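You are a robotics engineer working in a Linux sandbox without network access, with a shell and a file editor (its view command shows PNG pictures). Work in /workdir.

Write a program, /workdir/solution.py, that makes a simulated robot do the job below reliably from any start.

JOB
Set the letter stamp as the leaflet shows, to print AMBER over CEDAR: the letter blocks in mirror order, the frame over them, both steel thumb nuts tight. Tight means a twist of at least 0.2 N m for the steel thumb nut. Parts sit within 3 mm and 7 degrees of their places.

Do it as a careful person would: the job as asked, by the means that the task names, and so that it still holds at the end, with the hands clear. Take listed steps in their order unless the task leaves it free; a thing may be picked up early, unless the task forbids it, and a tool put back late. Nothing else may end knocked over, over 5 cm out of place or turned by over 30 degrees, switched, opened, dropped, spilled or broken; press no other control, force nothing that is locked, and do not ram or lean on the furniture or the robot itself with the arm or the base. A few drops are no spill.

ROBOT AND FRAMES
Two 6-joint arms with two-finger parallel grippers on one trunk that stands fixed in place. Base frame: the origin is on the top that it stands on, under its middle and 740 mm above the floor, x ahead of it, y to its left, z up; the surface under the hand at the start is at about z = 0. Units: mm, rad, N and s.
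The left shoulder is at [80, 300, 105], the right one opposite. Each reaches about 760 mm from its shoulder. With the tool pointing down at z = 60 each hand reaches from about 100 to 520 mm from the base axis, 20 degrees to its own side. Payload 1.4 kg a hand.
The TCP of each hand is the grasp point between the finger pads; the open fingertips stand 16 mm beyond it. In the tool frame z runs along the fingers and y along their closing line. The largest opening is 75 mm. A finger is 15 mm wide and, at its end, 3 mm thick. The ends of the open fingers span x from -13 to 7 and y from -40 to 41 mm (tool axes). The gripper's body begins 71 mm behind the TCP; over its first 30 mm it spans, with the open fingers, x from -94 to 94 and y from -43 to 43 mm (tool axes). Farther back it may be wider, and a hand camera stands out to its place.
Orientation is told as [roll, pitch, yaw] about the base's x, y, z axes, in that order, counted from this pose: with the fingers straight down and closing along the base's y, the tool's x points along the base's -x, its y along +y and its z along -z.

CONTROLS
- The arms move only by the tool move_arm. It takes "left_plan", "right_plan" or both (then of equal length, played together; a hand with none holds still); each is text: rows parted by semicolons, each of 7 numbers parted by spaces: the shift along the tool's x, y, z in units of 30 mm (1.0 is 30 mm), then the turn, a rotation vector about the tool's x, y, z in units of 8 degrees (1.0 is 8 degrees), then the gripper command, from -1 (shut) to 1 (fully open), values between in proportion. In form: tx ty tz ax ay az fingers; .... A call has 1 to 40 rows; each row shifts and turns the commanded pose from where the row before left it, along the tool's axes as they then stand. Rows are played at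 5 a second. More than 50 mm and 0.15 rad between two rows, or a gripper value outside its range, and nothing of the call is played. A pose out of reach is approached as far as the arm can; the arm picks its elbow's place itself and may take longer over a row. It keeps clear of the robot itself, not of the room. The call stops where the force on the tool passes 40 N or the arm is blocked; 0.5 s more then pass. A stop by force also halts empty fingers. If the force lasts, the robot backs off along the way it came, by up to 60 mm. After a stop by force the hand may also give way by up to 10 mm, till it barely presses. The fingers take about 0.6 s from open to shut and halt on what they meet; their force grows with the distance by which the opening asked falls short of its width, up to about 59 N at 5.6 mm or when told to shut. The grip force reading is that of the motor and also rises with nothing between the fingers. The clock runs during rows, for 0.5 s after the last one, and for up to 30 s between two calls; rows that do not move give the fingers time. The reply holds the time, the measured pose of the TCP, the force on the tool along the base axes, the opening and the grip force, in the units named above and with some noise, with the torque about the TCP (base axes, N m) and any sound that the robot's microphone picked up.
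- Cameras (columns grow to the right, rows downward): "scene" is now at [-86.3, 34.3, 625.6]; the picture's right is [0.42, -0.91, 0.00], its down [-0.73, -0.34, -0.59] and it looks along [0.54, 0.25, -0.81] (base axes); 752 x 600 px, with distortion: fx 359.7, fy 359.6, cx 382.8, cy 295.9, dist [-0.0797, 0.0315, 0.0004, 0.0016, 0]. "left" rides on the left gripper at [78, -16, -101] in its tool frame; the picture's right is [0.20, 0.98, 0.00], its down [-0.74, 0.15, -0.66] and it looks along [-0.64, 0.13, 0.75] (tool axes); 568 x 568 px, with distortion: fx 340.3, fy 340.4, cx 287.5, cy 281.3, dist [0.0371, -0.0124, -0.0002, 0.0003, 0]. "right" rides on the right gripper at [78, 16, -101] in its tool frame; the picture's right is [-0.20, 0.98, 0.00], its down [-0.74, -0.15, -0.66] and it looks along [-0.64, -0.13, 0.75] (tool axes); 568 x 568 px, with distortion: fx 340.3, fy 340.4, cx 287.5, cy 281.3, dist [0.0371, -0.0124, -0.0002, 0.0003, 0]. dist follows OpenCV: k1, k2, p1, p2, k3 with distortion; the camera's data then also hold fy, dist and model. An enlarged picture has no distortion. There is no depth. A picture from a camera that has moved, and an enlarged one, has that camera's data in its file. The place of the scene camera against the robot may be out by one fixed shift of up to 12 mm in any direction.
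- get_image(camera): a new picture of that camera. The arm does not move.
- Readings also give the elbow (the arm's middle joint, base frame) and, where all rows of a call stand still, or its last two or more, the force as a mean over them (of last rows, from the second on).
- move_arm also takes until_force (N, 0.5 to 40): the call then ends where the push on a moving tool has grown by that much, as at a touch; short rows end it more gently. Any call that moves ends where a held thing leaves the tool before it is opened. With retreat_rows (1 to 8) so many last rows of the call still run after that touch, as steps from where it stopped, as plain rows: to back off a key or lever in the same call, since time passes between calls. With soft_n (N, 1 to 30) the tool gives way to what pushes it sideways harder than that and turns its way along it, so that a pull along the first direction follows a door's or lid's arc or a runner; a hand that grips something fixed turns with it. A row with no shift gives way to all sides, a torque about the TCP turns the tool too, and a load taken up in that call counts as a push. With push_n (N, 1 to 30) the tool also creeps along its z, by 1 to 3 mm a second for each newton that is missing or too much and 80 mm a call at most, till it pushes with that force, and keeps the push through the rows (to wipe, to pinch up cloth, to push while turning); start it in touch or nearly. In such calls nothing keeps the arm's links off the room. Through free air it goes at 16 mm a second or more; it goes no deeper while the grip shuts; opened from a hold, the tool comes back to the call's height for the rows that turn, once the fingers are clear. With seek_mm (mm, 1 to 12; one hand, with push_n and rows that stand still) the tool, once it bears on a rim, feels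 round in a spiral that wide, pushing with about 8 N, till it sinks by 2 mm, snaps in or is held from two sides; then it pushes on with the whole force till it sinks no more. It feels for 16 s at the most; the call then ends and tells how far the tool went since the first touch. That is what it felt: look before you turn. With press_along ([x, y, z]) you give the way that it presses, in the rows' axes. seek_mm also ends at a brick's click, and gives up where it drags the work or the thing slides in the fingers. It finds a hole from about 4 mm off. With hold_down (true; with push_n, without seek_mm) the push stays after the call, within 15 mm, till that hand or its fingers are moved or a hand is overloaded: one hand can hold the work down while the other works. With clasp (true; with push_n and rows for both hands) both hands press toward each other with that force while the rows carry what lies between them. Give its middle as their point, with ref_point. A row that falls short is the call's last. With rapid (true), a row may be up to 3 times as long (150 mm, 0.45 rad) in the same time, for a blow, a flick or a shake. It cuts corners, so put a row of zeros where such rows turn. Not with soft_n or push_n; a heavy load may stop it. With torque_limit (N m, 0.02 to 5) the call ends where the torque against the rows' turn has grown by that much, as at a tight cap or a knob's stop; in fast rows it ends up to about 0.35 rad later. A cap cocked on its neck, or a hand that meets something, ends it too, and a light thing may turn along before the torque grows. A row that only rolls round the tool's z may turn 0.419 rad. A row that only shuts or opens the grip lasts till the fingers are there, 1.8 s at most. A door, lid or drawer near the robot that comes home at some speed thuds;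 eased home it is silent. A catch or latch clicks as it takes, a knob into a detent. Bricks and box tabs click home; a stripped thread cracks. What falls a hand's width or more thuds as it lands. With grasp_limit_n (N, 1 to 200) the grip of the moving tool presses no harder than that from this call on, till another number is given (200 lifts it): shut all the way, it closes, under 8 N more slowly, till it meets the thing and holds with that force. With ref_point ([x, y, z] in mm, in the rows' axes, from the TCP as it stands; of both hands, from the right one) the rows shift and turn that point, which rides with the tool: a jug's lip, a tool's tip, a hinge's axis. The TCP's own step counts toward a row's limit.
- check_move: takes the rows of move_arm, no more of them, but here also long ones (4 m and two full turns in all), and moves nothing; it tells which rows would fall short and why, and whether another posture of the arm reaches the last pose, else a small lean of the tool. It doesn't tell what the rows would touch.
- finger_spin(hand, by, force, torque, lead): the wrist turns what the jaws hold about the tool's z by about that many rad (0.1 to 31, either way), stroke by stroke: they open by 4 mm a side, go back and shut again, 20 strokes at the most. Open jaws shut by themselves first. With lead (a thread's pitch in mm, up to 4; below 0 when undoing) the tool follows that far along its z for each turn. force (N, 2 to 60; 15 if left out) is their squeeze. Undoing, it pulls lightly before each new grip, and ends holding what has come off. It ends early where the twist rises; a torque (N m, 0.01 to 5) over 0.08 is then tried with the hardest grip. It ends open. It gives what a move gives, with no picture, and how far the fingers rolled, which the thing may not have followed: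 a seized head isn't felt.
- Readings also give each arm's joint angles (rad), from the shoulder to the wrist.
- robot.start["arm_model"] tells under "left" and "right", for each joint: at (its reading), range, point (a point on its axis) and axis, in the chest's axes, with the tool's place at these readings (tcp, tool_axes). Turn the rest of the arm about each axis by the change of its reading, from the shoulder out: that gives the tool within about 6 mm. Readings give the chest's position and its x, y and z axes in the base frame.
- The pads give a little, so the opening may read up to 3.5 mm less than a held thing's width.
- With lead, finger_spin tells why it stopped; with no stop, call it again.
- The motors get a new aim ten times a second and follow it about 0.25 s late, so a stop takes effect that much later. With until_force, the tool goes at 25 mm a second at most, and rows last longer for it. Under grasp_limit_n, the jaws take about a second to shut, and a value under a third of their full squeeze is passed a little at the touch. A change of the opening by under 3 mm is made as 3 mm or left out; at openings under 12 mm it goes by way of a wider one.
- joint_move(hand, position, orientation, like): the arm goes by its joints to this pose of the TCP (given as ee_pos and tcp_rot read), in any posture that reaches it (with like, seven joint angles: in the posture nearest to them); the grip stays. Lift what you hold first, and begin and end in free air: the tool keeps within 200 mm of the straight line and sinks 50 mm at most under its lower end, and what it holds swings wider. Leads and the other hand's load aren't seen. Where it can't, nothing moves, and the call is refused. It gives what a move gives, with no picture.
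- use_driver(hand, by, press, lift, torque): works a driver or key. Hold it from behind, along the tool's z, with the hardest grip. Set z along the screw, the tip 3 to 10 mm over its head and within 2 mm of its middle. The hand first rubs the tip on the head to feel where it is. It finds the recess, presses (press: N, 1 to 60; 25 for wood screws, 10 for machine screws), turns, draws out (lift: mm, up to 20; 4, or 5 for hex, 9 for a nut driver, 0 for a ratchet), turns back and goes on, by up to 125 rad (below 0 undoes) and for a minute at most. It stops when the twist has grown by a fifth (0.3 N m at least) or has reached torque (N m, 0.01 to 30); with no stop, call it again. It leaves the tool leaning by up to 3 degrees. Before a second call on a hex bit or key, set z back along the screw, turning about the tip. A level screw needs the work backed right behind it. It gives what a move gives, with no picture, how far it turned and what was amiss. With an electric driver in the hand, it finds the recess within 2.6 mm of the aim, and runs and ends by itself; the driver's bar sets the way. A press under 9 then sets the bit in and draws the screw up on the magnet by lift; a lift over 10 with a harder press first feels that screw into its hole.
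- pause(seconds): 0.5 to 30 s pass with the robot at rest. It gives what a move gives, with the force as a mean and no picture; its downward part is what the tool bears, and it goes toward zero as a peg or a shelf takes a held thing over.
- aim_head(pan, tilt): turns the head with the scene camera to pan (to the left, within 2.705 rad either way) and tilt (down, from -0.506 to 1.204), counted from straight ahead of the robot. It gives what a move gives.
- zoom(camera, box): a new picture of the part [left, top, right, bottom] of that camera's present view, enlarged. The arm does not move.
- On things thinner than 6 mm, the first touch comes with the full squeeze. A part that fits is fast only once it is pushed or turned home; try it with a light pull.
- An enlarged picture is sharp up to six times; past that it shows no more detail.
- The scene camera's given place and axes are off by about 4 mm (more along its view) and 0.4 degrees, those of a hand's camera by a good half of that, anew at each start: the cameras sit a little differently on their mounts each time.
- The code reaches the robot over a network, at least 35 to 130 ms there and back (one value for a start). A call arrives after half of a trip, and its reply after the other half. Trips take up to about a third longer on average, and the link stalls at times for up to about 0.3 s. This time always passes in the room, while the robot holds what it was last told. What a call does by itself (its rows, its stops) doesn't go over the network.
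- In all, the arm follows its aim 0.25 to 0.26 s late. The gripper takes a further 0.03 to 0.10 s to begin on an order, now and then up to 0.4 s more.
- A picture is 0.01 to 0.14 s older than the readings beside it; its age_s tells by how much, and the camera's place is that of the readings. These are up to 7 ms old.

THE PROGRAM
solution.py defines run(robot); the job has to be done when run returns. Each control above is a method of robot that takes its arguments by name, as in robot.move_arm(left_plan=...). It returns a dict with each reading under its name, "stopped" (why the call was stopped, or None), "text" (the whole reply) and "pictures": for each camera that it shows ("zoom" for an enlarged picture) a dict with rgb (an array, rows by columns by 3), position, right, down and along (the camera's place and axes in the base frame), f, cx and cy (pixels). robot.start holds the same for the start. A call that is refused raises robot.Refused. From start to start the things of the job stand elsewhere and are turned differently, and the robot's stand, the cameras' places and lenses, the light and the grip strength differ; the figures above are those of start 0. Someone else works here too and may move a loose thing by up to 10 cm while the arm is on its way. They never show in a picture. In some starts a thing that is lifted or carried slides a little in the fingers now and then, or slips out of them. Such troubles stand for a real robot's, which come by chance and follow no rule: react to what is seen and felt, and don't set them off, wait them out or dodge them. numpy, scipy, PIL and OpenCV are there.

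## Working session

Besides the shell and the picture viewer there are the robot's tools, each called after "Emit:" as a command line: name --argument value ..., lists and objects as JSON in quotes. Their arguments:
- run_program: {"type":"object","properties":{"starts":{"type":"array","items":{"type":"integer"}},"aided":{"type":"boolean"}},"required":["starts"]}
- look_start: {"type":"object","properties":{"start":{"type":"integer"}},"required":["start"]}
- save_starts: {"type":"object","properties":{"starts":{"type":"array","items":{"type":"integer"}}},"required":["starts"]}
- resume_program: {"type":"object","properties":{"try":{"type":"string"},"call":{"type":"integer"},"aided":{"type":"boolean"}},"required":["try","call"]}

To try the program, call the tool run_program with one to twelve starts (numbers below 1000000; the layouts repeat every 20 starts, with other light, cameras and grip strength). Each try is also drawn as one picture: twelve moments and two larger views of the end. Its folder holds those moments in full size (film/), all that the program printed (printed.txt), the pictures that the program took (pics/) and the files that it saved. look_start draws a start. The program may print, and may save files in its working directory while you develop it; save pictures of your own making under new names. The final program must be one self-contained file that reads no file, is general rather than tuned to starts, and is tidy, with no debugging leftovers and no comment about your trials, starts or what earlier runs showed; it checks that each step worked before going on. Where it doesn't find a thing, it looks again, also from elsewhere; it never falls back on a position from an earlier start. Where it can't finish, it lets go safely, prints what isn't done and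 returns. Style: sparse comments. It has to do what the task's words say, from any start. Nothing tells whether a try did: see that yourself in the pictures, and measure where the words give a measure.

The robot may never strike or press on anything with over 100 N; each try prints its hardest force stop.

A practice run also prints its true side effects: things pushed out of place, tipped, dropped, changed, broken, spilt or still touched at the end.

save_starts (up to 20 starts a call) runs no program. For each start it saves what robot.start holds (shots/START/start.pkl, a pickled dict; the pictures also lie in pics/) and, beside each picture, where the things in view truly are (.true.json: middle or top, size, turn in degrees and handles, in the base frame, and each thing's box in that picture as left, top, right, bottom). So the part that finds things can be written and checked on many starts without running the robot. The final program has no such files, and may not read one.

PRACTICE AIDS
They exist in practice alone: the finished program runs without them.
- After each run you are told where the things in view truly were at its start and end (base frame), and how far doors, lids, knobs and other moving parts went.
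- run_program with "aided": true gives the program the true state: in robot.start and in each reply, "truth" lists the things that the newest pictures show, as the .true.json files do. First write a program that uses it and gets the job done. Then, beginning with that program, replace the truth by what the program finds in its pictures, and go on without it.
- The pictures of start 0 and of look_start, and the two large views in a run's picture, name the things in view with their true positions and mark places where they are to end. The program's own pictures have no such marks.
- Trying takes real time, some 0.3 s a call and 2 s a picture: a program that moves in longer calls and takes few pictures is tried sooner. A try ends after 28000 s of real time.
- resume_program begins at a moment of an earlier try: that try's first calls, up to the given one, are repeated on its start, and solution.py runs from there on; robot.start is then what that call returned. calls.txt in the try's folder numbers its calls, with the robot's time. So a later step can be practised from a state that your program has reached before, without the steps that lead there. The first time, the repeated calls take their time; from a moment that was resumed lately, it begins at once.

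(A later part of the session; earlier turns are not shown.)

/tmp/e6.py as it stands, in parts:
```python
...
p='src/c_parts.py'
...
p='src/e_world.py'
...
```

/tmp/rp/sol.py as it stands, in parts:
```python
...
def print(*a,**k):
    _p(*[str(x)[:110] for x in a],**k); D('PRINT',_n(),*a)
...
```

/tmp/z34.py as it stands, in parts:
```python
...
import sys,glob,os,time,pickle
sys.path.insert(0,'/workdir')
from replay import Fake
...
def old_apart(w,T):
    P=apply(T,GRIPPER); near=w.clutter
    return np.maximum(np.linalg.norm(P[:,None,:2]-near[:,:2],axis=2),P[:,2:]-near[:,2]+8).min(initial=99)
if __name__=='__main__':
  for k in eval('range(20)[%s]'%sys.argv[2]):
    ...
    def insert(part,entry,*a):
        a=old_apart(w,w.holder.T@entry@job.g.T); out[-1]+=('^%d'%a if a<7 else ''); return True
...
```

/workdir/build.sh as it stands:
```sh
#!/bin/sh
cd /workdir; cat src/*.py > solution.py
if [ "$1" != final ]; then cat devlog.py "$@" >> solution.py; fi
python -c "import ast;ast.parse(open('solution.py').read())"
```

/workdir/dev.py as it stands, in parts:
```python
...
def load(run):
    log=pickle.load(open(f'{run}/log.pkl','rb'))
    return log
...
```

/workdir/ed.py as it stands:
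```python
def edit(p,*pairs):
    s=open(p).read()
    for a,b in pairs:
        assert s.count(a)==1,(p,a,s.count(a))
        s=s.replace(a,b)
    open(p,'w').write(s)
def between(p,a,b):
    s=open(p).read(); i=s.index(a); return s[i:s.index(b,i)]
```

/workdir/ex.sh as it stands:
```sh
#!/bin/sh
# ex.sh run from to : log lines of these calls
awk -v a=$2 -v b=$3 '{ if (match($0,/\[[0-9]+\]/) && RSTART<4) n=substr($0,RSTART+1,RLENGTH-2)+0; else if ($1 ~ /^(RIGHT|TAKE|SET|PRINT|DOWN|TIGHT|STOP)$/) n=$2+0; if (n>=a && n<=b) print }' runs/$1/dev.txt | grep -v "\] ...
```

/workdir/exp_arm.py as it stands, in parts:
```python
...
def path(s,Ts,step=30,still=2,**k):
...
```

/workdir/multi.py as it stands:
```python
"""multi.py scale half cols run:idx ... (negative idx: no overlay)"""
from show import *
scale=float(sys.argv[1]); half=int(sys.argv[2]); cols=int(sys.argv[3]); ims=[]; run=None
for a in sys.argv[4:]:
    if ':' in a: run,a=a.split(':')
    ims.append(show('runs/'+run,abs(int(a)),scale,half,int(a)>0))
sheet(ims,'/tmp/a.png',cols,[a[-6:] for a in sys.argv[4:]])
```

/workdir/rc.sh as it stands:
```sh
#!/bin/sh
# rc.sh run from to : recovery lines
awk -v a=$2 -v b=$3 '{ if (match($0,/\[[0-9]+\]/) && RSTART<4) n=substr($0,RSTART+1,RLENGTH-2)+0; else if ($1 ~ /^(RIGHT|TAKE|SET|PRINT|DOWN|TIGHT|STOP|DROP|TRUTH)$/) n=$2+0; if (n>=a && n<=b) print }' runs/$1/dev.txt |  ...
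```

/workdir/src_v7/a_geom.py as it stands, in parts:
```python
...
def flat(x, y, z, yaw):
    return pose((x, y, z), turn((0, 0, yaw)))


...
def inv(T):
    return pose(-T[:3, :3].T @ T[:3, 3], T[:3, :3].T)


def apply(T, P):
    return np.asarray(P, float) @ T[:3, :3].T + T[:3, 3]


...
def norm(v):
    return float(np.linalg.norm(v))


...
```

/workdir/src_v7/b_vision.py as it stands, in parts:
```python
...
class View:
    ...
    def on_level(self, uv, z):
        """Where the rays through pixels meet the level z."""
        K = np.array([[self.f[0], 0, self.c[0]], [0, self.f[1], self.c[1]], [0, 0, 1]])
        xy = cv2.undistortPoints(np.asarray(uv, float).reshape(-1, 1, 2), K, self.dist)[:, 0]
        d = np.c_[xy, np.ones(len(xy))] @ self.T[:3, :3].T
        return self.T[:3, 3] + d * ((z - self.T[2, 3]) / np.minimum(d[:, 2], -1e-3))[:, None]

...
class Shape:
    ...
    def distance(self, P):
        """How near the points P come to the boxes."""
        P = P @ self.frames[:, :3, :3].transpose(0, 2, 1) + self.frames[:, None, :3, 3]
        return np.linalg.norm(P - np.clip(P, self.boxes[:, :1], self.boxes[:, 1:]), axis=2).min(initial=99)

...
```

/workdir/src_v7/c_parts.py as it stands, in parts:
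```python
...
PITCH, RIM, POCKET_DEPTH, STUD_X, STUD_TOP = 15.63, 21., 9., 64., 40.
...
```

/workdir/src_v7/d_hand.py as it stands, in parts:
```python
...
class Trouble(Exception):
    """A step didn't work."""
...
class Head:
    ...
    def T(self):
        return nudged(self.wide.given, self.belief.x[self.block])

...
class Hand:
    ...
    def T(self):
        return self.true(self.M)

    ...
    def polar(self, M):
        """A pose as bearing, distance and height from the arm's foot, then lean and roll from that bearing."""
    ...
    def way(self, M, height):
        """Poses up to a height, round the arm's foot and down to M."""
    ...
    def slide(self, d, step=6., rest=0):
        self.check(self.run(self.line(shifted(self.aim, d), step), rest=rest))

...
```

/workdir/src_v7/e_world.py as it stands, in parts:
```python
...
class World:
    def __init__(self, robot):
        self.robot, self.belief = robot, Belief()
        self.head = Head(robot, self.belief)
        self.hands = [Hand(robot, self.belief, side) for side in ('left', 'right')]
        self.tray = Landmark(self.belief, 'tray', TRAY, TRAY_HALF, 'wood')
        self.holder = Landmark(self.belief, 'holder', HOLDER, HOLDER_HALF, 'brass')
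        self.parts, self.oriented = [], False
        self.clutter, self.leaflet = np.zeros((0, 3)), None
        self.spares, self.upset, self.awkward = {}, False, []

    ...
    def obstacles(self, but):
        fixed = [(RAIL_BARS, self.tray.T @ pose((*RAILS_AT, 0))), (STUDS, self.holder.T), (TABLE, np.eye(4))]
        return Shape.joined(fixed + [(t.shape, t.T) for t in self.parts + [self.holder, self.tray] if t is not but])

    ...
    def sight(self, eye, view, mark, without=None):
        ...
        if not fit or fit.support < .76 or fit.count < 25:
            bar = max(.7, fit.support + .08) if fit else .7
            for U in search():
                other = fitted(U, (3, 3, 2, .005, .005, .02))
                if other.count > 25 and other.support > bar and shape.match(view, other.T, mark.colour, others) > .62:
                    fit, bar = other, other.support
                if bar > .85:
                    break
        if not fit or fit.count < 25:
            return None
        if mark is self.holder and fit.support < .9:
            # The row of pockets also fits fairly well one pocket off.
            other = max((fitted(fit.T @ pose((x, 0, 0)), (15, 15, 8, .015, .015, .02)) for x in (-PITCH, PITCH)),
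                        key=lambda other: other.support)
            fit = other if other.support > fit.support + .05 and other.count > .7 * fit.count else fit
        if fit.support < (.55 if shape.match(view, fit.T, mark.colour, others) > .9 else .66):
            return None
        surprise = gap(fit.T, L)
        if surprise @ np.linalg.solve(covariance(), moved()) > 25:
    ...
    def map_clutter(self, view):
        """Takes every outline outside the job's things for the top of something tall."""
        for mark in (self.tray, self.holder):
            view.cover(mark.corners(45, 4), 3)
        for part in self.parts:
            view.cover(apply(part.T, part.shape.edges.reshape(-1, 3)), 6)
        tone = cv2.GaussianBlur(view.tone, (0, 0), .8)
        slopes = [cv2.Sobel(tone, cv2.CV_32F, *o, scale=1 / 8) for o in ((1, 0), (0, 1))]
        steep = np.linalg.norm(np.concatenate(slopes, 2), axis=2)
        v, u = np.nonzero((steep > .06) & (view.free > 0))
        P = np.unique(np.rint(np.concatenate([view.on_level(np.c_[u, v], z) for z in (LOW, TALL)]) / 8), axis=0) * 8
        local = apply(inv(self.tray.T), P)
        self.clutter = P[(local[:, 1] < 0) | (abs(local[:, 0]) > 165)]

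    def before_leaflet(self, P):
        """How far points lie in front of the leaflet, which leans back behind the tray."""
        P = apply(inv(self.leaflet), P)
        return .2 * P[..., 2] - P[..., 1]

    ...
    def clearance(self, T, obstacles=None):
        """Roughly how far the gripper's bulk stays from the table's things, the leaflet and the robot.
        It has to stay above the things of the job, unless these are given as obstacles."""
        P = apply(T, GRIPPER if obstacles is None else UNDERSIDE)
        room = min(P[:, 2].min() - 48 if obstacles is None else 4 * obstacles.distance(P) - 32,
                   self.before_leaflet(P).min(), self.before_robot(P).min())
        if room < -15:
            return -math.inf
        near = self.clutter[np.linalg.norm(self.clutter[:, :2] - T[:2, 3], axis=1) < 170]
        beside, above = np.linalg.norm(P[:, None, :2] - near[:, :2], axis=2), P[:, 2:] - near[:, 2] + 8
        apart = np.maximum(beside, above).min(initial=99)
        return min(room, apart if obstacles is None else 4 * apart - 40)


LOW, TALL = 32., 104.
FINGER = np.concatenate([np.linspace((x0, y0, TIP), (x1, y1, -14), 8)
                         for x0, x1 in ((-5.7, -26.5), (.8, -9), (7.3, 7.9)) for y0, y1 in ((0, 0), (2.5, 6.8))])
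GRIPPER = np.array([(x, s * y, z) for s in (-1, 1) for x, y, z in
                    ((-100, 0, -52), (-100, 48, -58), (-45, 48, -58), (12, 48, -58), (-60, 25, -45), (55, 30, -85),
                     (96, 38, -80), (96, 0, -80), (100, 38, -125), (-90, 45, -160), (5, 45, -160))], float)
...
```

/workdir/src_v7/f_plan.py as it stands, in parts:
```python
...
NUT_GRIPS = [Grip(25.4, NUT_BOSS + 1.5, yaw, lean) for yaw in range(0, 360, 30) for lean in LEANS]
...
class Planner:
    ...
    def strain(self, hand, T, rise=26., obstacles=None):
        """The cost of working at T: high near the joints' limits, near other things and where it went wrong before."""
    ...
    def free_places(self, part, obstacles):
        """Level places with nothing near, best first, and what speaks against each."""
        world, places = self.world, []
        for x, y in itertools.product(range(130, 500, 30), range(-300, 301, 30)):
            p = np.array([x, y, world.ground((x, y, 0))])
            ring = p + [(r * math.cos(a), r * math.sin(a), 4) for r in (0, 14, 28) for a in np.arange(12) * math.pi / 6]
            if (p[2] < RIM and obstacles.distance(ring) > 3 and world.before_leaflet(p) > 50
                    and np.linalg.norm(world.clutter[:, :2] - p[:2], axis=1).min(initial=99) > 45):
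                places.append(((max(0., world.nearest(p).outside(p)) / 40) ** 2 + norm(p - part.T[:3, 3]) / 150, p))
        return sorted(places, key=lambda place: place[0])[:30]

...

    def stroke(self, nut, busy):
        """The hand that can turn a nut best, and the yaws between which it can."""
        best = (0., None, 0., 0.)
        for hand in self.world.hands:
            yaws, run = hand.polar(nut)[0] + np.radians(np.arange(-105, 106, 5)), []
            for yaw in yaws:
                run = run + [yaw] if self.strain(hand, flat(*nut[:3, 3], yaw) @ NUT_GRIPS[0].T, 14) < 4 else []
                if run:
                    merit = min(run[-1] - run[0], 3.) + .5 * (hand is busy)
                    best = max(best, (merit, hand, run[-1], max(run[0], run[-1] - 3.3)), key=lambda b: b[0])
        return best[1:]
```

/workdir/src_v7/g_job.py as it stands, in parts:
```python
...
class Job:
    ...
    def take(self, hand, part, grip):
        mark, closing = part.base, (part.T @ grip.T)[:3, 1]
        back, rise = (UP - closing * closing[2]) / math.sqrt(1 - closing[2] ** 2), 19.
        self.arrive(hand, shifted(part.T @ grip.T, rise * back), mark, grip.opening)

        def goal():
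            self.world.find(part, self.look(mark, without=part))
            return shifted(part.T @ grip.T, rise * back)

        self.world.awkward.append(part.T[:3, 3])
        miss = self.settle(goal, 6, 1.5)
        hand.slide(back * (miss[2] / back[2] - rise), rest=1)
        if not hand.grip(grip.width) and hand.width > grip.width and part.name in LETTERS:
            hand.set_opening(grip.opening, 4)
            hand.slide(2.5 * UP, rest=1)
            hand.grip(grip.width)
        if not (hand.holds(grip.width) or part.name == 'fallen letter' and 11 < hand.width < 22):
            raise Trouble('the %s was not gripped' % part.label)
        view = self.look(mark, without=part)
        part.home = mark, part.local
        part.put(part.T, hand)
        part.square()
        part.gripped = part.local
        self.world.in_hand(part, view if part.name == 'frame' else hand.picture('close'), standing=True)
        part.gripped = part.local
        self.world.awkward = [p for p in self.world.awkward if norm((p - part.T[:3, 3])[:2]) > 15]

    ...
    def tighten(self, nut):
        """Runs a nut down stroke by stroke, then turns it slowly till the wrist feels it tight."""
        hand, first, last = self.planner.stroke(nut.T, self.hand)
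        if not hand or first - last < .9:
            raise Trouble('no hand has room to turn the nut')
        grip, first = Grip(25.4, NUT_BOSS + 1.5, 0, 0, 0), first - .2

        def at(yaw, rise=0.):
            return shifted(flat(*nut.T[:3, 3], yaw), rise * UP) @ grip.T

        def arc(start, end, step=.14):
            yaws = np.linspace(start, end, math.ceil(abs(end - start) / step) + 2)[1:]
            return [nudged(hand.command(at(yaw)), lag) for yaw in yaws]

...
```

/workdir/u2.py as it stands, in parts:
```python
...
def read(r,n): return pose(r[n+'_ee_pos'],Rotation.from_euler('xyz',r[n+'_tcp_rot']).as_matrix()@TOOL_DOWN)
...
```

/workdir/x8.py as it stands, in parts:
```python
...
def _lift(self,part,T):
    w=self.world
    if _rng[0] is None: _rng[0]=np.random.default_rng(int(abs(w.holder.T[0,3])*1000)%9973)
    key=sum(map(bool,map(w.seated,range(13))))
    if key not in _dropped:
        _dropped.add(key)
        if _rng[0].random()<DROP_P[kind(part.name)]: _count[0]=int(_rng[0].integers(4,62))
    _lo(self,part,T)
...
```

```bash
cd /workdir && cat > /tmp/e4.py <<'EOF'
import sys; sys.path.insert(0,'/workdir')
from ed import *
edit('src/e_world.py',
("        self.clutter, self.leaflet = np.zeros((0, 3)), None\n","        self.clutter, self.leaflet = {}, None\n"),
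('''        """Takes every outline outside the job's things for the top of something tall."""
''','''        """Takes every outline outside the job's things for the top of something low, and of something tall.
        For each height it maps how far a place is from these things."""
'''),
(between('src/e_world.py',"        P = np.unique(np.rint(np.concatenate([view.on_level","    def before_leaflet"),
'''        for z in (LOW, TALL):
            P = view.on_level(np.c_[u, v], z)
            local, filled = apply(inv(self.tray.T), P), np.zeros((MAP_SIZE, MAP_SIZE), np.uint8)
            filled[map_cells(P[(local[:, 1] < 0) | (abs(local[:, 0]) > 165)])] = 1
            filled = cv2.morphologyEx(filled, cv2.MORPH_CLOSE, cv2.getStructuringElement(cv2.MORPH_ELLIPSE, (5, 5)))
            _, labels, stats, _ = cv2.connectedComponentsWithStats(filled)
            filled &= stats[labels, cv2.CC_STAT_AREA] > 5
            outside, inside = (cv2.distanceTransform(a, cv2.DIST_L2, 5) for a in (1 - filled, filled))
            self.clutter[z] = (outside - inside) * MAP_CELL

    def off_clutter(self, P):
        """How far the points P stay from the clutter, beside or above it; below 0 they are in it."""
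        return min(np.maximum(beside[map_cells(P)], P[:, 2] - z + 8).min() for z, beside in self.clutter.items())

'''),
(between('src/e_world.py',"        near = self.clutter[np.linalg","LOW, TALL = "),
'''        apart = self.off_clutter(P)
        return min(room, apart, 2.5 * apart - 7.5 if obstacles is None else 4 * apart - 40)


def map_cells(P):
    return tuple(np.clip(np.rint(P[:, :2] / MAP_CELL) + MAP_SIZE // 2, 0, MAP_SIZE - 1).astype(int).T)


'''),
("LOW, TALL = 32., 104.\n","LOW, TALL, MAP_CELL, MAP_SIZE = 32., 104., 4., 400\n"),
('''        if not fit or fit.count < 25:
            return None
''','''        if not fit or fit.count < (12 if fit.support > .9 else 25):
            return None
'''))
edit('src/f_plan.py',
('''            if (p[2] < RIM and obstacles.distance(ring) > 3 and world.before_leaflet(p) > 50
                    and np.linalg.norm(world.clutter[:, :2] - p[:2], axis=1).min(initial=99) > 45):
''','''            if (p[2] < RIM and obstacles.distance(ring) > 3 and world.before_leaflet(p) > 50
                    and world.off_clutter(p[None]) > 45):
'''))
EOF
python /tmp/e4.py && python - <<'EOF'
s=open('/tmp/z34.py').read()
a=s.index("    P=apply(T,GRIPPER); near"); b=s.index("if __name__")
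open('/tmp/z34.py','w').write(s[:a]+"    return w.off_clutter(apply(T,GRIPPER))\n"+s[b:])
EOF
(./py /tmp/z34.py src 0::2 > /tmp/oa.txt 2>&1 &); ./py /tmp/z34.py src 1::2 > /tmp/ob.txt; sleep 8; sort -n /tmp/oa.txt /tmp/ob.txt
```

```text
0 lA lM lB lE lR lC lE lD lA lR lf ln 150 ln 175 1s
1 rR rE rB rM {rA} rA rR rA!5 rD rE rC rf rn 175 rn 175 4s
2 {lA} lA {lM} lM {lB} lB rE rR {rC} rC rE {rD} rD {rA} rA {rR} rR rf rn 175 rn 105 11s
3 rR rE {lB} lB {lM} lM {lA} lA {lC} lC rE rD {lA} lA!6 rR lf ln 175 ln 175 8s
4 rR rE {rB} rB {rM} rM {lA} lA rC rE rD {rA} rA rR rf rn 175 rn 114 7s
5 rR rE rB rM {lA} lA rR rA rD rE rC lf ln 175 rn 85 4s
6 lA lM lB lE lR lR lA lD lE lC lf ln 175 ln 175 2s
7 lA lM lB lE lR lC rE rD lA lR lf!5 rn 175 rn 175 1s
8 lR lE lB lM lA lC lE lD lA {lR} lR lf ln 175 ln!5 55 4s
9 lR {lE} lE lB lM lA {lR} lR lA!3 lD {lE} lE lC lf ln 175 ln 175 6s
10 rR rE rB rM rA rR lA rD rE rC rf rn 85 rn 175 2s
11 lA lM lB rE!6^6 rR rR!6^5 rA rD rE rC rf rn 120 rn 175 3s
12 lA lM lB lE lR lC rE lD lA lR lf ln 175 rn 175 1s
13 rR rE {rB} rB {rM} rM {lA} lA {lC} lC rE rD {lA} lA {rR} rR rf rn 175 rn 175 9s
14 lA lM lB lE lR lC rE rD lA lR lf ln 175 rn 175 1s
15 {lR} lR {lE} lE lB {lM} lM lA {lR} lR {lA!6^2} lA {lD} lD {lE} lE {lC} lC lf ln 165 rn 110 10s
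16 lA lM lB lE lR lC rE rD lA lR lf rn 175 rn 175 1s
17 rR rE rB rM rA rR rA rD rE rC rf rn 175 rn 95 2s
18 {lA} lA {lM} lM {lB} lB rE rR {rC} rC rE!5 rD {lA!6} lA rR rf rn 175 rn 175 7s
19 lA lM lB lE lR lC lE!3^4 lD lA {lR} lR lf ln 75 ln 65 5s
```

```bash
cd /workdir && python - <<'EOF'
import pickle,re,glob,numpy as np
out=[]
for d in sorted(glob.glob('runs/03[4789]_*')+glob.glob('runs/040_*')+glob.glob('runs/035_*')):
    log=pickle.load(open(d+'/log.pkl','rb')); t=open(d+'/dev.txt').read()
    for m in re.finditer(r'\[(\d+)\] settled.*\n  \[(\d+)\] grip',t):
        i=int(m[2])-1; k=log[i][1]; side='left' if 'left_plan' in k else 'right'
        want=np.linalg.norm(np.array([r.split() for r in k[side+'_plan'].split(';')],float)[:,:3].sum(0))*30
        j=max(n for n in range(i) if log[n][0]=='move_arm')
        out.append((round(want-(log[j][2][side+'_ee_pos'][2]-log[i][2][side+'_ee_pos'][2]),1),d[5:],i,log[i][2][side+'_wrist_force'][2]))
out.sort(); print(len(out),np.percentile([o[0] for o in out],[5,50,95])); print(out[-9:])
EOF
cat > /tmp/e5.py <<'EOF'
import sys; sys.path.insert(0,'/workdir')
from ed import *
s=open('src/f_plan.py').read()
open('src/f_plan.py','w').write(s[:s.index('    def stroke(')]+'''    def stroke(self, nut, busy):
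        """The hand that can turn a nut best, and the yaws between which it can."""
        for limit in (4, 8, 16):
            ways = []
            for hand in self.world.hands:
                run = []
                for yaw in hand.polar(nut)[0] + np.radians(np.arange(-105, 106, 5)):
                    easy = self.strain(hand, flat(*nut[:3, 3], yaw) @ NUT_GRIPS[0].T, 14) < limit
                    run = run + [yaw] if easy else []
                    if run and yaw - run[0] > .9:
                        ways.append((min(yaw - run[0], 3.) + .5 * (hand is busy), hand, yaw, max(run[0], yaw - 3.3)))
            if ways:
                return max(ways, key=lambda way: way[0])[1:]
        raise Trouble('no hand has room to turn the nut')
''')
edit('src/g_job.py',
('''        if not hand or first - last < .9:
            raise Trouble('no hand has room to turn the nut')
''',''),
('''        hand.slide(back * (miss[2] / back[2] - rise), rest=1)
''','''        height = hand.T[2, 3] + miss[2] - rise * back[2]
        hand.slide(back * (miss[2] / back[2] - rise), rest=1)
        if hand.T[2, 3] > height + 8:
            raise Trouble('something is in the way to the %s' % part.label)
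'''))
EOF
python /tmp/e5.py; ./py /tmp/z34.py src 8::11
```

```text
263 [-0.8  0.5  2.1]
[(np.float64(2.3), '034_start42', 189, 0.5), (np.float64(3.0), '035_start37', 100, 7.7), (np.float64(3.4), '040_start48', 183, 6.8), (np.float64(3.6), '037_start21', 530, 0.7), (np.float64(6.9), '037_start21', 577, 14.5), (np.float64(8.0), '037_start21', 757, 18.4), (np.float64(8.9), '034_start39', 152, 11.0), (np.float64(11.0), '040_start48', 466, 24.5), (np.float64(12.6), '040_start48', 164, 25.0)]
8 lR lE lB lM lA lC lE lD lA {lR} lR lf ln 175 ln!5 55 3s
19 lA lM lB lE lR lC lE!3^4 lD lA {lR} lR lf ln 75 ln 65 5s
```

```bash
cd /workdir && sed "s/^DROP_P=.*/DROP_P={'letter':.35,'frame':1.,'nut':.7}/; s/integers(4,62)/integers(4,40)/" x7.py > x8.py && ./build.sh x8.py && cp -r src src_v8
```

```text
(no output)
```

Emit:
run_program --starts '[36,20,28,25]' --aided true

```text
start 36: the program ran to its end; ended at 1360 s after 573 calls; force stops 0; side effects: none; picture: runs/041_start36/film.png
truly, at the start (base frame, mm): brass letter holder middle [255.0, 16.0, 21.0], turned -94.0 degrees; letter a middle [413.0, 141.0, 19.0], turned -91.0 degrees; letter a middle [413.0, 99.0, 19.0], turned -91.0 degrees; letter b middle [412.0, 57.0, 19.0], turned -91.0 degrees; letter c middle [411.0, 15.0, 19.0], turned -91.0 degrees; letter d middle [411.0, -27.0, 19.0], turned -91.0 degrees; letter e middle [410.0, -69.0, 19.0], turned -91.0 degrees; letter e middle [409.0, -111.0, 19.0], turned -91.0 degrees; letter m middle [368.0, 58.0, 19.0], turned -91.0 degrees; letter r middle [367.0, -26.0, 19.0], turned -91.0 degrees; letter r middle [366.0, -68.0, 19.0], turned -91.0 degrees; locking frame middle [470.0, 74.0, 21.0], turned -91.0 degrees; steel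 thumb nut middle [468.0, -44.0, 14.0], turned 89.0 degrees; steel thumb nut middle [467.0, -102.0, 14.0], turned 89.0 degrees; mould pipe middle [433.0, -225.0, 50.0], turned -90.0 degrees; mould pipe middle [343.0, -225.0, 50.0], turned -90.0 degrees
truly, at the end (base frame, mm): brass letter holder middle [254.0, 16.0, 21.0], turned -94.0 degrees; letter a middle [238.0, 33.0, 25.0], turned -94.0 degrees; letter a middle [269.0, -16.0, 25.0], turned -94.0 degrees; letter b middle [271.0, 15.0, 25.0], turned -94.0 degrees; letter c middle [235.0, -13.0, 25.0], turned -94.0 degrees; letter d middle [238.0, 18.0, 25.0], turned -94.0 degrees; letter e middle [272.0, 31.0, 25.0], turned -94.0 degrees; letter e middle [237.0, 2.0, 25.0], turned -94.0 degrees; letter m middle [270.0, 0.0, 25.0], turned -94.0 degrees; letter r middle [274.0, 47.0, 25.0], turned -94.0 degrees; letter r middle [240.0, 49.0, 25.0], turned -95.0 degrees; locking frame middle [309.0, 16.0, 21.0], turned -94.0 degrees; steel thumb nut middle [468.0, -44.0, 14.0], turned 89.0 degrees; steel thumb nut middle [467.0, -102.0, 14.0], turned 89.0 degrees; cross divider middle [262.0, 390.0, 29.0], turned -90.0 degrees; cross divider middle [228.0, 390.0, 29.0], turned -90.0 degrees
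Looking again: the left hand stopped: forced drop
Looking again: the left hand stopped: forced drop
Looking again: the left hand stopped: forced drop
Looking again: something is in the way to the frame
Looking again: something is in the way to the frame
Looking again: something is in the way to the frame
Looking again: something is in the way to the frame
Looking again: something is in the way to the frame
Looking again: something is in the way to the frame
Looking again: something is in the way to the frame
Looking again: something is in the way to the frame
Looking again: something is in the way to the frame
Looking again: something is in the way to the frame
Looking again: something is in the way to the frame
Looking again: something is in the way to the frame
Not done: the frame is not in its place; the nut is not in its place; the nut is not in its place
calls 574 pics 277

start 20: the program ran to its end; ended at 4436 s after 851 calls; force stops 1, the hardest at 48 N; side effects: none; picture: runs/041_start20/film.png
truly, at the start (base frame, mm): brass letter holder middle [258.0, 111.0, 21.0], turned -88.0 degrees; letter a middle [396.0, 174.0, 19.0], turned -91.0 degrees; letter a middle [395.0, 132.0, 19.0], turned -91.0 degrees; letter b middle [395.0, 90.0, 19.0], turned -91.0 degrees; letter c middle [394.0, 48.0, 19.0], turned -91.0 degrees; letter d middle [393.0, 6.0, 19.0], turned -91.0 degrees; letter e middle [392.0, -36.0, 19.0], turned -91.0 degrees; letter e middle [391.0, -78.0, 19.0], turned -91.0 degrees; letter m middle [351.0, 91.0, 19.0], turned -91.0 degrees; letter r middle [349.0, 7.0, 19.0], turned -91.0 degrees; letter r middle [348.0, -35.0, 19.0], turned -91.0 degrees; locking frame middle [453.0, 107.0, 21.0], turned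 -91.0 degrees; steel thumb nut middle [451.0, -11.0, 14.0], turned 89.0 degrees; steel thumb nut middle [450.0, -69.0, 14.0], turned 89.0 degrees; mould pipe middle [433.0, -225.0, 50.0], turned -90.0 degrees; mould pipe middle [343.0, -225.0, 50.0], turned -90.0 degrees
truly, at the end (base frame, mm): brass letter holder middle [256.0, 112.0, 21.0], turned -88.0 degrees; letter a middle [395.0, 175.0, 19.0], turned -91.0 degrees; letter a middle [274.0, 81.0, 25.0], turned -88.0 degrees; letter b middle [300.0, 108.0, 9.0], turned 4.0 degrees; letter c middle [393.0, 49.0, 19.0], turned -91.0 degrees; letter d middle [392.0, 7.0, 19.0], turned -91.0 degrees; letter e middle [391.0, -35.0, 19.0], turned -91.0 degrees; letter e middle [390.0, -77.0, 19.0], turned -91.0 degrees; letter m middle [274.0, 96.0, 25.0], turned -88.0 degrees; letter r middle [348.0, 8.0, 19.0], turned -91.0 degrees; letter r middle [347.0, -34.0, 19.0], turned -91.0 degrees; locking frame middle [452.0, 108.0, 21.0], turned -91.0 degrees; steel thumb nut middle [449.0, -10.0, 14.0], turned 89.0 degrees; steel thumb nut middle [448.0, -68.0, 14.0], turned 89.0 degrees; cross divider middle [262.0, 390.0, 29.0], turned -90.0 degrees; cross divider middle [228.0, 390.0, 29.0], turned -90.0 degrees
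Looking again: the left hand stopped: forced drop
Looking again: the letter M is not where it was
Looking again: the letter M is not where it was
Looking again: the left hand stopped: forced drop
Looking again: the fallen letter is not seen in the hand
Looking again: something is in the way to the fallen letter
Looking again: something is in the way to the fallen letter
Looking again: the fallen letter was not gripped
Looking again: the fallen letter is not where it was
Looking again: something is in the way to the fallen letter
Looking again: something is in the way to the fallen letter
Looking again: the fallen letter was not gripped
Looking again: something is in the way to the fallen letter
Looking again: something is in the way to the fallen letter
Looking again: the fallen letter is not where it was
Looking again: the left hand stopped: stopped in row 5 (left hand): the force on the tool passed its limit at 48 N (the readi
Looking again: the fallen letter was not gripped
Not done: the letter R is not in its place; the letter E is not in its place; the letter B is not in its place; the lett
calls 852 pics 518

start 28: the program ran to its end; ended at 4993 s after 1261 calls; force stops 0; side effects: none; picture: runs/041_start28/film.png
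truly, at the start (base frame, mm): brass letter holder middle [207.0, 205.0, 21.0], turned 92.0 degrees; letter a middle [363.0, 269.0, 19.0], turned -93.0 degrees; letter a middle [360.0, 227.0, 19.0], turned -93.0 degrees; letter b middle [358.0, 186.0, 19.0], turned -93.0 degrees; letter c middle [356.0, 144.0, 19.0], turned -93.0 degrees; letter d middle [353.0, 102.0, 19.0], turned -93.0 degrees; letter e middle [351.0, 60.0, 19.0], turned -93.0 degrees; letter e middle [348.0, 18.0, 19.0], turned -93.0 degrees; letter m middle [314.0, 188.0, 19.0], turned -93.0 degrees; letter r middle [309.0, 104.0, 19.0], turned -93.0 degrees; letter r middle [307.0, 62.0, 19.0], turned -93.0 degrees; locking frame middle [417.0, 200.0, 21.0], turned -93.0 degrees; steel thumb nut middle [410.0, 82.0, 14.0], turned 87.0 degrees; steel thumb nut middle [407.0, 24.0, 14.0], turned 87.0 degrees; letter k middle [319.0, 272.0, 19.0], turned -93.0 degrees; letter l middle [317.0, 230.0, 19.0], turned -93.0 degrees
truly, at the end (base frame, mm): brass letter holder middle [207.0, 205.0, 21.0], turned 92.0 degrees; letter a middle [225.0, 190.0, 25.0], turned 91.0 degrees; letter a middle [189.0, 236.0, 25.0], turned 92.0 degrees; letter b middle [191.0, 205.0, 25.0], turned 92.0 degrees; letter c middle [223.0, 237.0, 25.0], turned 92.0 degrees; letter d middle [224.0, 206.0, 25.0], turned 92.0 degrees; letter e middle [191.0, 189.0, 25.0], turned 92.0 degrees; letter e middle [224.0, 221.0, 25.0], turned 92.0 degrees; letter m middle [190.0, 220.0, 25.0], turned 92.0 degrees; letter r middle [192.0, 174.0, 25.0], turned 92.0 degrees; letter r middle [225.0, 174.0, 25.0], turned 92.0 degrees; locking frame middle [297.0, 180.0, 27.0], turned 19.0 degrees; steel thumb nut middle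 [411.0, 82.0, 14.0], turned 87.0 degrees; steel thumb nut middle [407.0, 25.0, 14.0], turned 87.0 degrees; letter k middle [319.0, 272.0, 19.0], turned -93.0 degrees; letter l middle [317.0, 230.0, 19.0], turned -93.0 degrees
Looking again: the left hand stopped: forced drop
Looking again: the left hand stopped: forced drop
Looking again: the fallen letter is not where it was
Looking again: the left hand stopped: forced drop
Looking again: the left hand stopped: forced drop
Looking again: the left hand stopped: out of reach
Looking again: the fallen letter is not where it was
Looking again: the tray is not where it was
Looking again: no letter R can be brought to the holder
Looking again: the fallen letter is not where it was
Looking again: no letter R can be brought to the holder
Looking again: no letter R can be brought to the holder
Looking again: no letter R can be brought to the holder
Looking again: no letter R can be brought to the holder
Not done: the letter R is not in its place; the frame is not in its place; the nut is not in its place; the nut is not i
calls 1262 pics 619

start 25: the program ran to its end; ended at 2974 s after 1060 calls; force stops 1, the hardest at 41 N; side effects: none; picture: runs/041_start25/film.png
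truly, at the start (base frame, mm): brass letter holder middle [156.0, -19.0, 21.0], turned 158.0 degrees; letter a middle [347.0, 151.0, 19.0], turned -84.0 degrees; letter a middle [352.0, 109.0, 19.0], turned -84.0 degrees; letter b middle [357.0, 67.0, 19.0], turned -84.0 degrees; letter c middle [361.0, 26.0, 19.0], turned -84.0 degrees; letter d middle [366.0, -16.0, 19.0], turned -84.0 degrees; letter e middle [370.0, -58.0, 19.0], turned -84.0 degrees; letter e middle [375.0, -100.0, 19.0], turned -84.0 degrees; letter m middle [313.0, 63.0, 19.0], turned -84.0 degrees; letter r middle [322.0, -21.0, 19.0], turned -84.0 degrees; letter r middle [327.0, -63.0, 19.0], turned -84.0 degrees; locking frame middle [412.0, 92.0, 21.0], turned -84.0 degrees; steel thumb nut middle [425.0, -26.0, 14.0], turned 96.0 degrees; steel thumb nut middle [431.0, -83.0, 14.0], turned 96.0 degrees; mould pipe middle [433.0, -225.0, 50.0], turned -90.0 degrees; mould pipe middle [343.0, -225.0, 50.0], turned -90.0 degrees
truly, at the end (base frame, mm): brass letter holder middle [156.0, -19.0, 21.0], turned 158.0 degrees; letter a middle [176.0, -8.0, 25.0], turned 158.0 degrees; letter a middle [120.0, -23.0, 25.0], turned 158.0 degrees; letter b middle [149.0, -34.0, 25.0], turned 158.0 degrees; letter c middle [133.0, 9.0, 25.0], turned 158.0 degrees; letter d middle [162.0, -3.0, 25.0], turned 158.0 degrees; letter e middle [148.0, 3.0, 25.0], turned 158.0 degrees; letter e middle [164.0, -40.0, 25.0], turned 158.0 degrees; letter m middle [135.0, -29.0, 25.0], turned 158.0 degrees; letter r middle [178.0, -46.0, 25.0], turned 158.0 degrees; letter r middle [191.0, -15.0, 25.0], turned 158.0 degrees; locking frame middle [156.0, -18.0, 24.0], turned -22.0 degrees; steel thumb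 nut middle [341.0, -61.0, 14.0], turned 89.0 degrees; steel thumb nut middle [252.0, -75.0, 8.0], turned -134.0 degrees; cross divider middle [262.0, 390.0, 29.0], turned -90.0 degrees; cross divider middle [228.0, 390.0, 29.0], turned -90.0 degrees
Looking again: the right hand stopped: forced drop
Looking again: the right hand stopped: forced drop
Looking again: the right hand stopped: forced drop
Looking again: the right hand stopped: forced drop
Looking again: the left hand stopped: forced drop
Looking again: the right hand does not get to its place
Looking again: the left hand stopped: stopped in row 12 (left hand): the force on the tool passed its limit at 41 N (the read
Looking again: the right hand stopped: forced drop
Looking again: no hand gets at the fallen nut
Looking again: no hand gets at the fallen nut
Looking again: no hand gets at the fallen nut
Looking again: no hand gets at the fallen nut
Looking again: no hand gets at the fallen nut
Looking again: no hand gets at the fallen nut
Looking again: no hand gets at the fallen nut
Looking again: something is in the way to the fallen nut
Looking again: something is in the way to the fallen nut
Looking again: no hand gets at the fallen nut
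Looking again: something is in the way to the fallen nut
Not done: the nut is not in its place; the nut is not in its place; the spare letter T is not in its place
calls 1061 pics 464
```

```bash
cd /workdir; ./rc.sh 041_start36 0 420 "TAKE.*frame" | grep -v "^SET" | head -24; echo; ./rc.sh 041_start20 0 420 | grep -v "^SET" | head -40
```

```text
DROP 224 A [236.47 33.55 24]
PRINT 224 the left hand stopped: forced drop
DROP 279 R [280.21 3.36 51 ]
PRINT 279 the left hand stopped: forced drop
TRUTH 292 []
TRUTH 325 []
TAKE 327 frame left lean 4
DROP 337 frame [278.06 14.13 66 ]
PRINT 337 the left hand stopped: forced drop
TRUTH 350 [('frame', [309, 16, 21], -94, 11)]
TAKE 352 frame right lean 4
PRINT 355 something is in the way to the frame
TRUTH 368 [('frame', [309, 16, 21], -94, 11)]
TAKE 370 frame right lean 8
PRINT 373 something is in the way to the frame
TRUTH 386 [('frame', [309, 16, 21], -94, 11)]
TAKE 388 frame left lean 16
PRINT 393 something is in the way to the frame
TRUTH 406 [('frame', [309, 16, 21], -94, 11)]
TAKE 408 frame right lean 16
PRINT 413 something is in the way to the frame

DROP 43 M [276.69 94.42 43]
PRINT 43 the left hand stopped: forced drop
TRUTH 56 [('ter m', [276, 95, 34], -88, 19)]
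PRINT 60 the letter M is not where it was
TRUTH 73 [('ter m', [276, 95, 34], -88, 19)]
PRINT 77 the letter M is not where it was
TRUTH 90 [('ter m', [276, 95, 34], -88, 19)]
RIGHT 90 FL left cost 23.2 w 13 phi 0 pick [-0. -0. -1] put [ 0. 0. -1] at [190. 120. 12] tilt 0
 [95] tumbled FL 1.3 (([277, 91, 31]), 25)
RIGHT 95 FL left cost 21.2 w 15 phi -15 pick [ 0.1 0.23 -0] put [-0.24 0. -0] at [190. 120. 12] tilt 1
TAKE 95 FL left lean 15
 [106] touch 0.5
 [107] touch 0.5
 [108] touch 0.3
 [109] touch 0.9
 [110] touch -0.1
 [111] touch 0.4
 [112] touch 0.6
 [113] touch 1.9
 [114] touch -0.5
 [115] touch 8.0
TRUTH 131 []
DROP 166 B [276.28 109.85 51 ]
PRINT 166 the left hand stopped: forced drop
 [178] tumbled FL 1.12 (([308, 109, 9]), 99)
 [178] tumbled FL 1.13 (([309, 109, 8]), 99)
TRUTH 179 [('ter b', [308, 111, 9], -6, 100)]
RIGHT 179 FL right cost 49.2 w 13 phi 90 pick [-0.16 -0. -0] put [ 0. 0. -1] at [280. -30. 9] tilt 90
 [184] tumbled FL 1.07 (([308, 110, 11]), 98)
RIGHT 184 FL left cost 46.8 w 13 phi -100 pick [-0.02 -0.28 -0] put [-0.24 0. -0] at [280. -30. 10] tilt 86
TAKE 184 FL left lean 100
PRINT 194 the FL is not seen in the hand
TRUTH 205 [('ter b', [258, 348, 145], 105, 92)]
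 [207] touch 11.5
 [208] touch 12.1
 [209] touch 1.0
 [210] touch 0.8
 [211] touch 0.5
 [212] touch 0.7
 [213] touch 0.6
```

```bash
cd /workdir && ./rc.sh 041_start20 214 900 | grep -v "^SET\|touch" | head -44 | cut -c1-110; ./py multi.py 0.62 0 4 041_start36:-347 354 041_start20:-176 184 191 041_start28:-1261 041_start25:-1060 2>&1 | tail -2
```

```text
 [221] tumbled FL 1.26 (([304, 108, 11]), 96)
RIGHT 221 FL right cost 49.6 w 13 phi 90 pick [-0.11 -0.25 -0] put [ 0. 0. -1] at [190. 90. 9] tilt 90
 [224] tumbled FL 1.06 (([303, 109, 9]), 99)
RIGHT 224 FL right cost 48.9 w 13 phi 90 pick [-0.16 0. -0] put [ 0. 0. -1] at [190. 90. 9] tilt 90
TAKE 224 FL right lean 90
PRINT 230 something is in the way to the FL
 [243] tumbled FL 1.03 (([305, 109, 8]), 99)
 [259] tumbled FL 1.05 (([244.6 , 482, 9]), 99)
TRUTH 268 [('ter b', [302, 112, 9], -3, 100)]
 [273] tumbled FL 1.03 (([343, 7, 19]), 0)
 [276] tumbled FL 1.32 (([303, 110, 9]), 99)
RIGHT 276 FL right cost 51.6 w 13 phi 90 pick [-0.16 -0. -0] put [ 0. 0. -1] at [220. 0. 9] tilt 90
 [279] tumbled FL 1.09 (([303, 110, 8]), 99)
RIGHT 279 FL right cost 51.6 w 13 phi 90 pick [-0.16 0. -0] put [ 0. 0. -1] at [220. 0. 9] tilt 90
TAKE 279 FL right lean 90
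PRINT 287 something is in the way to the FL
 [300] tumbled FL 1.01 (([299, 107, 19]), 87)
 [316] tumbled FL 1.0 (([240, 478.8 , 10]), 180)
TRUTH 325 [('ter b', [302, 112, 9], -3, 100)]
 [330] tumbled FL 1.03 (([342, 7, 19]), 0)
 [333] tumbled FL 1.3 (([303, 111, 9]), 99)
RIGHT 333 FL right cost 54.0 w 13 phi 80 pick [-0.32 -0. -0] put [-0.24 0. -0] at [220. 0. 9] tilt 94
 [336] tumbled FL 1.13 (([301, 110, 15]), 65)
RIGHT 336 FL left cost 28.8 w 15 phi -60 pick [ 0.05 -0.36 -0] put [-0.69 -0. -0] at [220. 0. 13] tilt 16
TAKE 336 FL left lean 60
PRINT 340 the FL was not gripped
TRUTH 377 [('ter b', [300, 112, 9], 2, 100)]
 [379] tumbled FL 1.11 (([302, 126, 14]), 22)
RIGHT 379 FL left cost 19.9 w 15 phi 15 pick [-0.09 -0.16 -0] put [ 0.24 0. -0] at [370. 90. 18] tilt 1
 [381] tumbled FL 0 None
PRINT 381 the FL is not where it was
 [413] tumbled FL 1.05 (([240.5 , 476, 8]), 99)
TRUTH 418 [('ter b', [300, 112, 9], 2, 100)]
 [420] tumbled FL 1.19 (([303, 110, 12]), 98)
RIGHT 420 FL left cost 19.8 w 15 phi 15 pick [-0.07 -0.17 -0] put [ 0.24 0. -0] at [370. 90. 18] tilt 1
 [422] tumbled FL 1.06 (([297, 111, 6]), 90)
RIGHT 422 FL right cost 53.9 w 20 phi -95 pick [-0.09 0. -1 ] put [ 0. 0. -1] at [220. 0. 7] tilt 95
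TAKE 422 FL right lean 95
PRINT 440 something is in the way to the FL
TRUTH 478 [('ter b', [300, 112, 9], 2, 100)]
 [480] tumbled FL 1.19 (([302, 113. , 13 ]), 115)
RIGHT 480 FL left cost 19.8 w 15 phi 15 pick [-0.08 -0.17 -0] put [ 0.24 0. -0] at [370. 90. 18] tilt 1
 [482] tumbled FL 1.1 (([297, 111, 6]), 90)
RIGHT 482 FL right cost 57.0 w 20 phi -95 pick [-0.09 -0. -1 ] put [ 0. 0. -1] at [220. 0. 7] tilt 95
           ~~~~~~~~~~~~~~~~~~~~~~~~~~~~~~~~~~~~^^^
IndexError: list index out of range
```

```bash
cd /workdir && ./py multi.py 0.7 0 3 041_start36:-347 354 041_start20:-178 184 192 -194 2>&1 | tail -2; ./ex.sh 041_start20 184 194 120
```

```text
           ~~~~~~~~~~~~~~~~~~~~~~~~~~~~~~~~~~~~^^^
IndexError: list index out of range
 [184] sight left tray [0.42, -0.69, -1.06, 0.17, 0.39, 0.02]), 0.85, 275) 0.2
 [184] tumbled fallen letter 1.07 [308.32, 110.18, 11.16]), 98)
RIGHT 184 fallen letter left cost 46.8 w 13 phi -100 pick [-0.02 -0.28 -0.96] put [-0.24 0. -0.97] at [280. -30. 10.76] 
TAKE 184 fallen letter left lean 100
 [186] sight left tray [-1.74, 0.76, -0.27, 0.14, 0.44, 0.11]), 0.94, 161) 0.1
 [186] find fallen letter [-0.67 0.34 -0.04 0. -0.06 1.65] 0.1
 [188] sight left tray [0.12, -0.05, 0.35, -0.01, -0.04, 0.02]), 0.88, 146) 0.2
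 [188] find fallen letter [0.04 0.21 -0.1 -0.02 -0.1 2.04] 0.1
 [190] sight left tray [0.09, 0.63, 0.02, -0. , -0. , 0.04]), 0.89, 149) 0.1
 [190] find fallen letter [0.13 -0.15 -0.01 -0.02 -0.11 0.46] 0.1
 [190] settled [-0.92 0.31 -1.33 -0.25 -0.3 1. ]
 [192] grip 12.8 True
 [193] sight left tray [-2.15, 0.38, -3.68, 0. , 0.13, 0.05]), 0.81, 115) 0.2
PRINT 194 Looking again: the fallen letter is not seen in the hand
```

View /tmp/a.png

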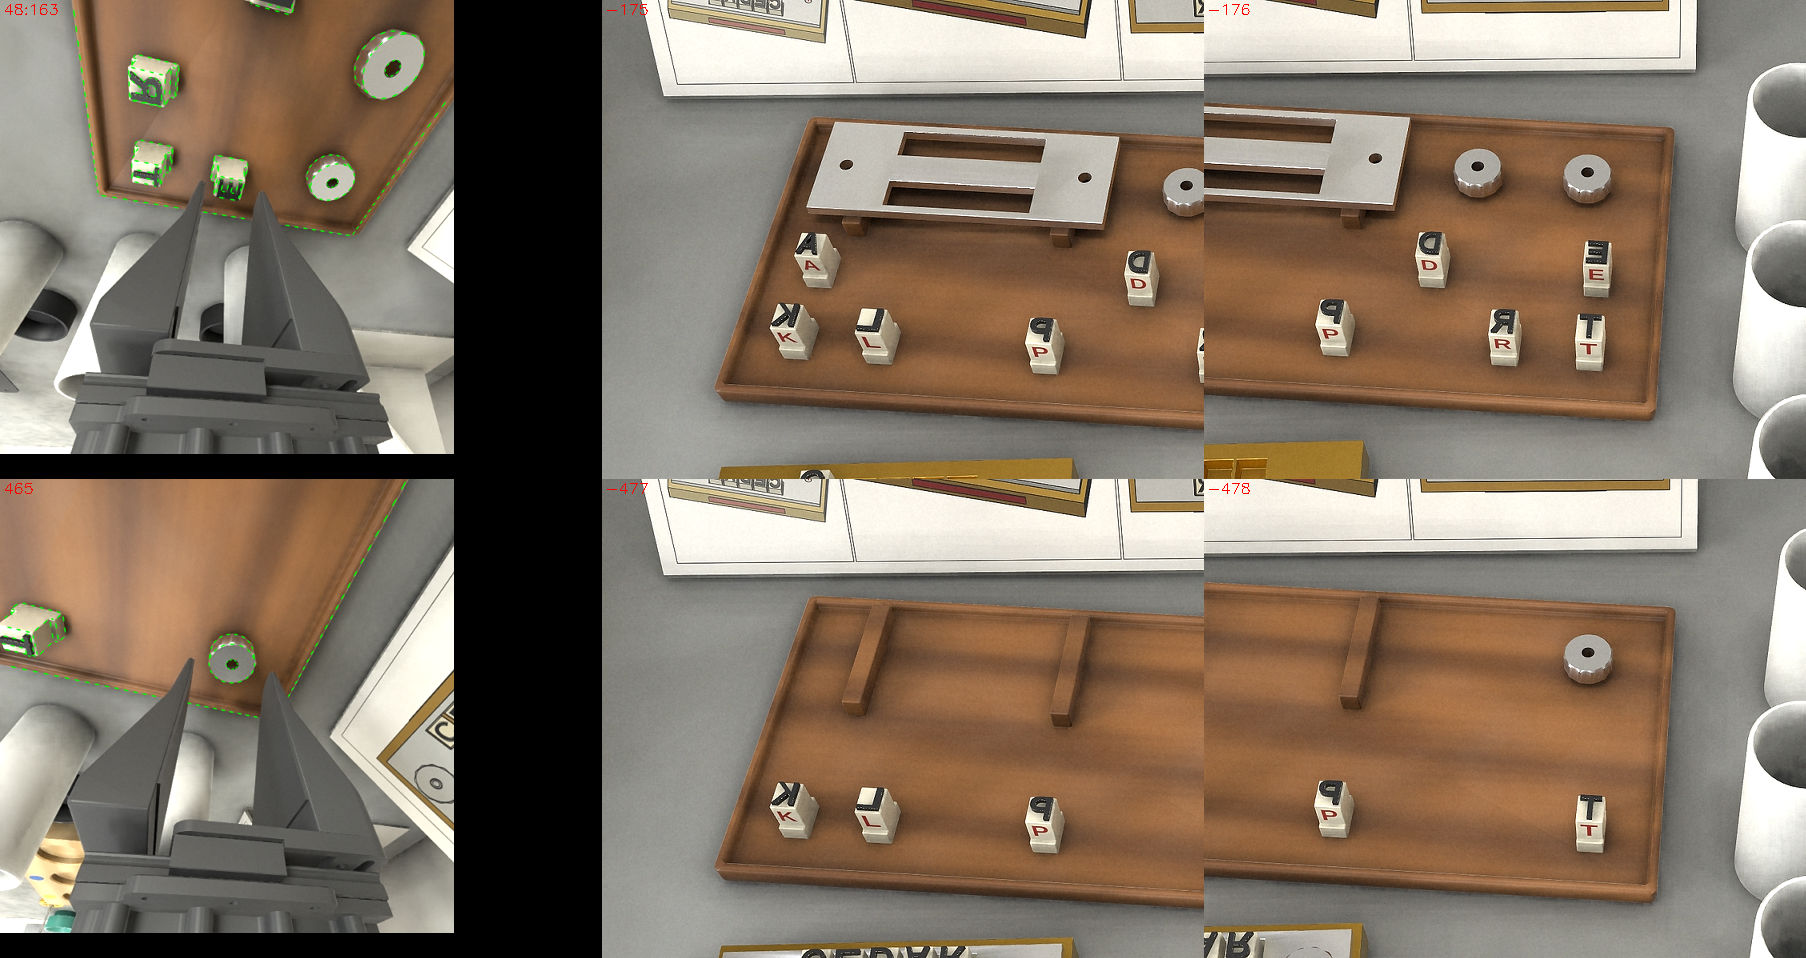

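```bash
cd /workdir && rm /tmp/a.png; ./py multi.py 0.62 0 3 041_start36:-349 354 041_start20:-178 184 193 -194 2>&1 | tail -1; ls /tmp/a.png || ./py multi.py 0.62 0 3 041_start36:-348 354 041_start20:184 190 193 -194 2>&1 | tail -1; sed -n 345,356p runs/041_start36/calls.txt | tr '\n' ';'
```

```text
/tmp/a.png
345 695.0 s zoom;346 695.6 s zoom;347 697.5 s zoom;348 704.4 s zoom;349 711.5 s zoom;350 719.3 s get_image;351 726.9 s move_arm;352 727.0 s get_image;353 730.9 s move_arm;354 731.1 s get_image;355 733.1 s move_arm;356 734.4 s move_arm;
```

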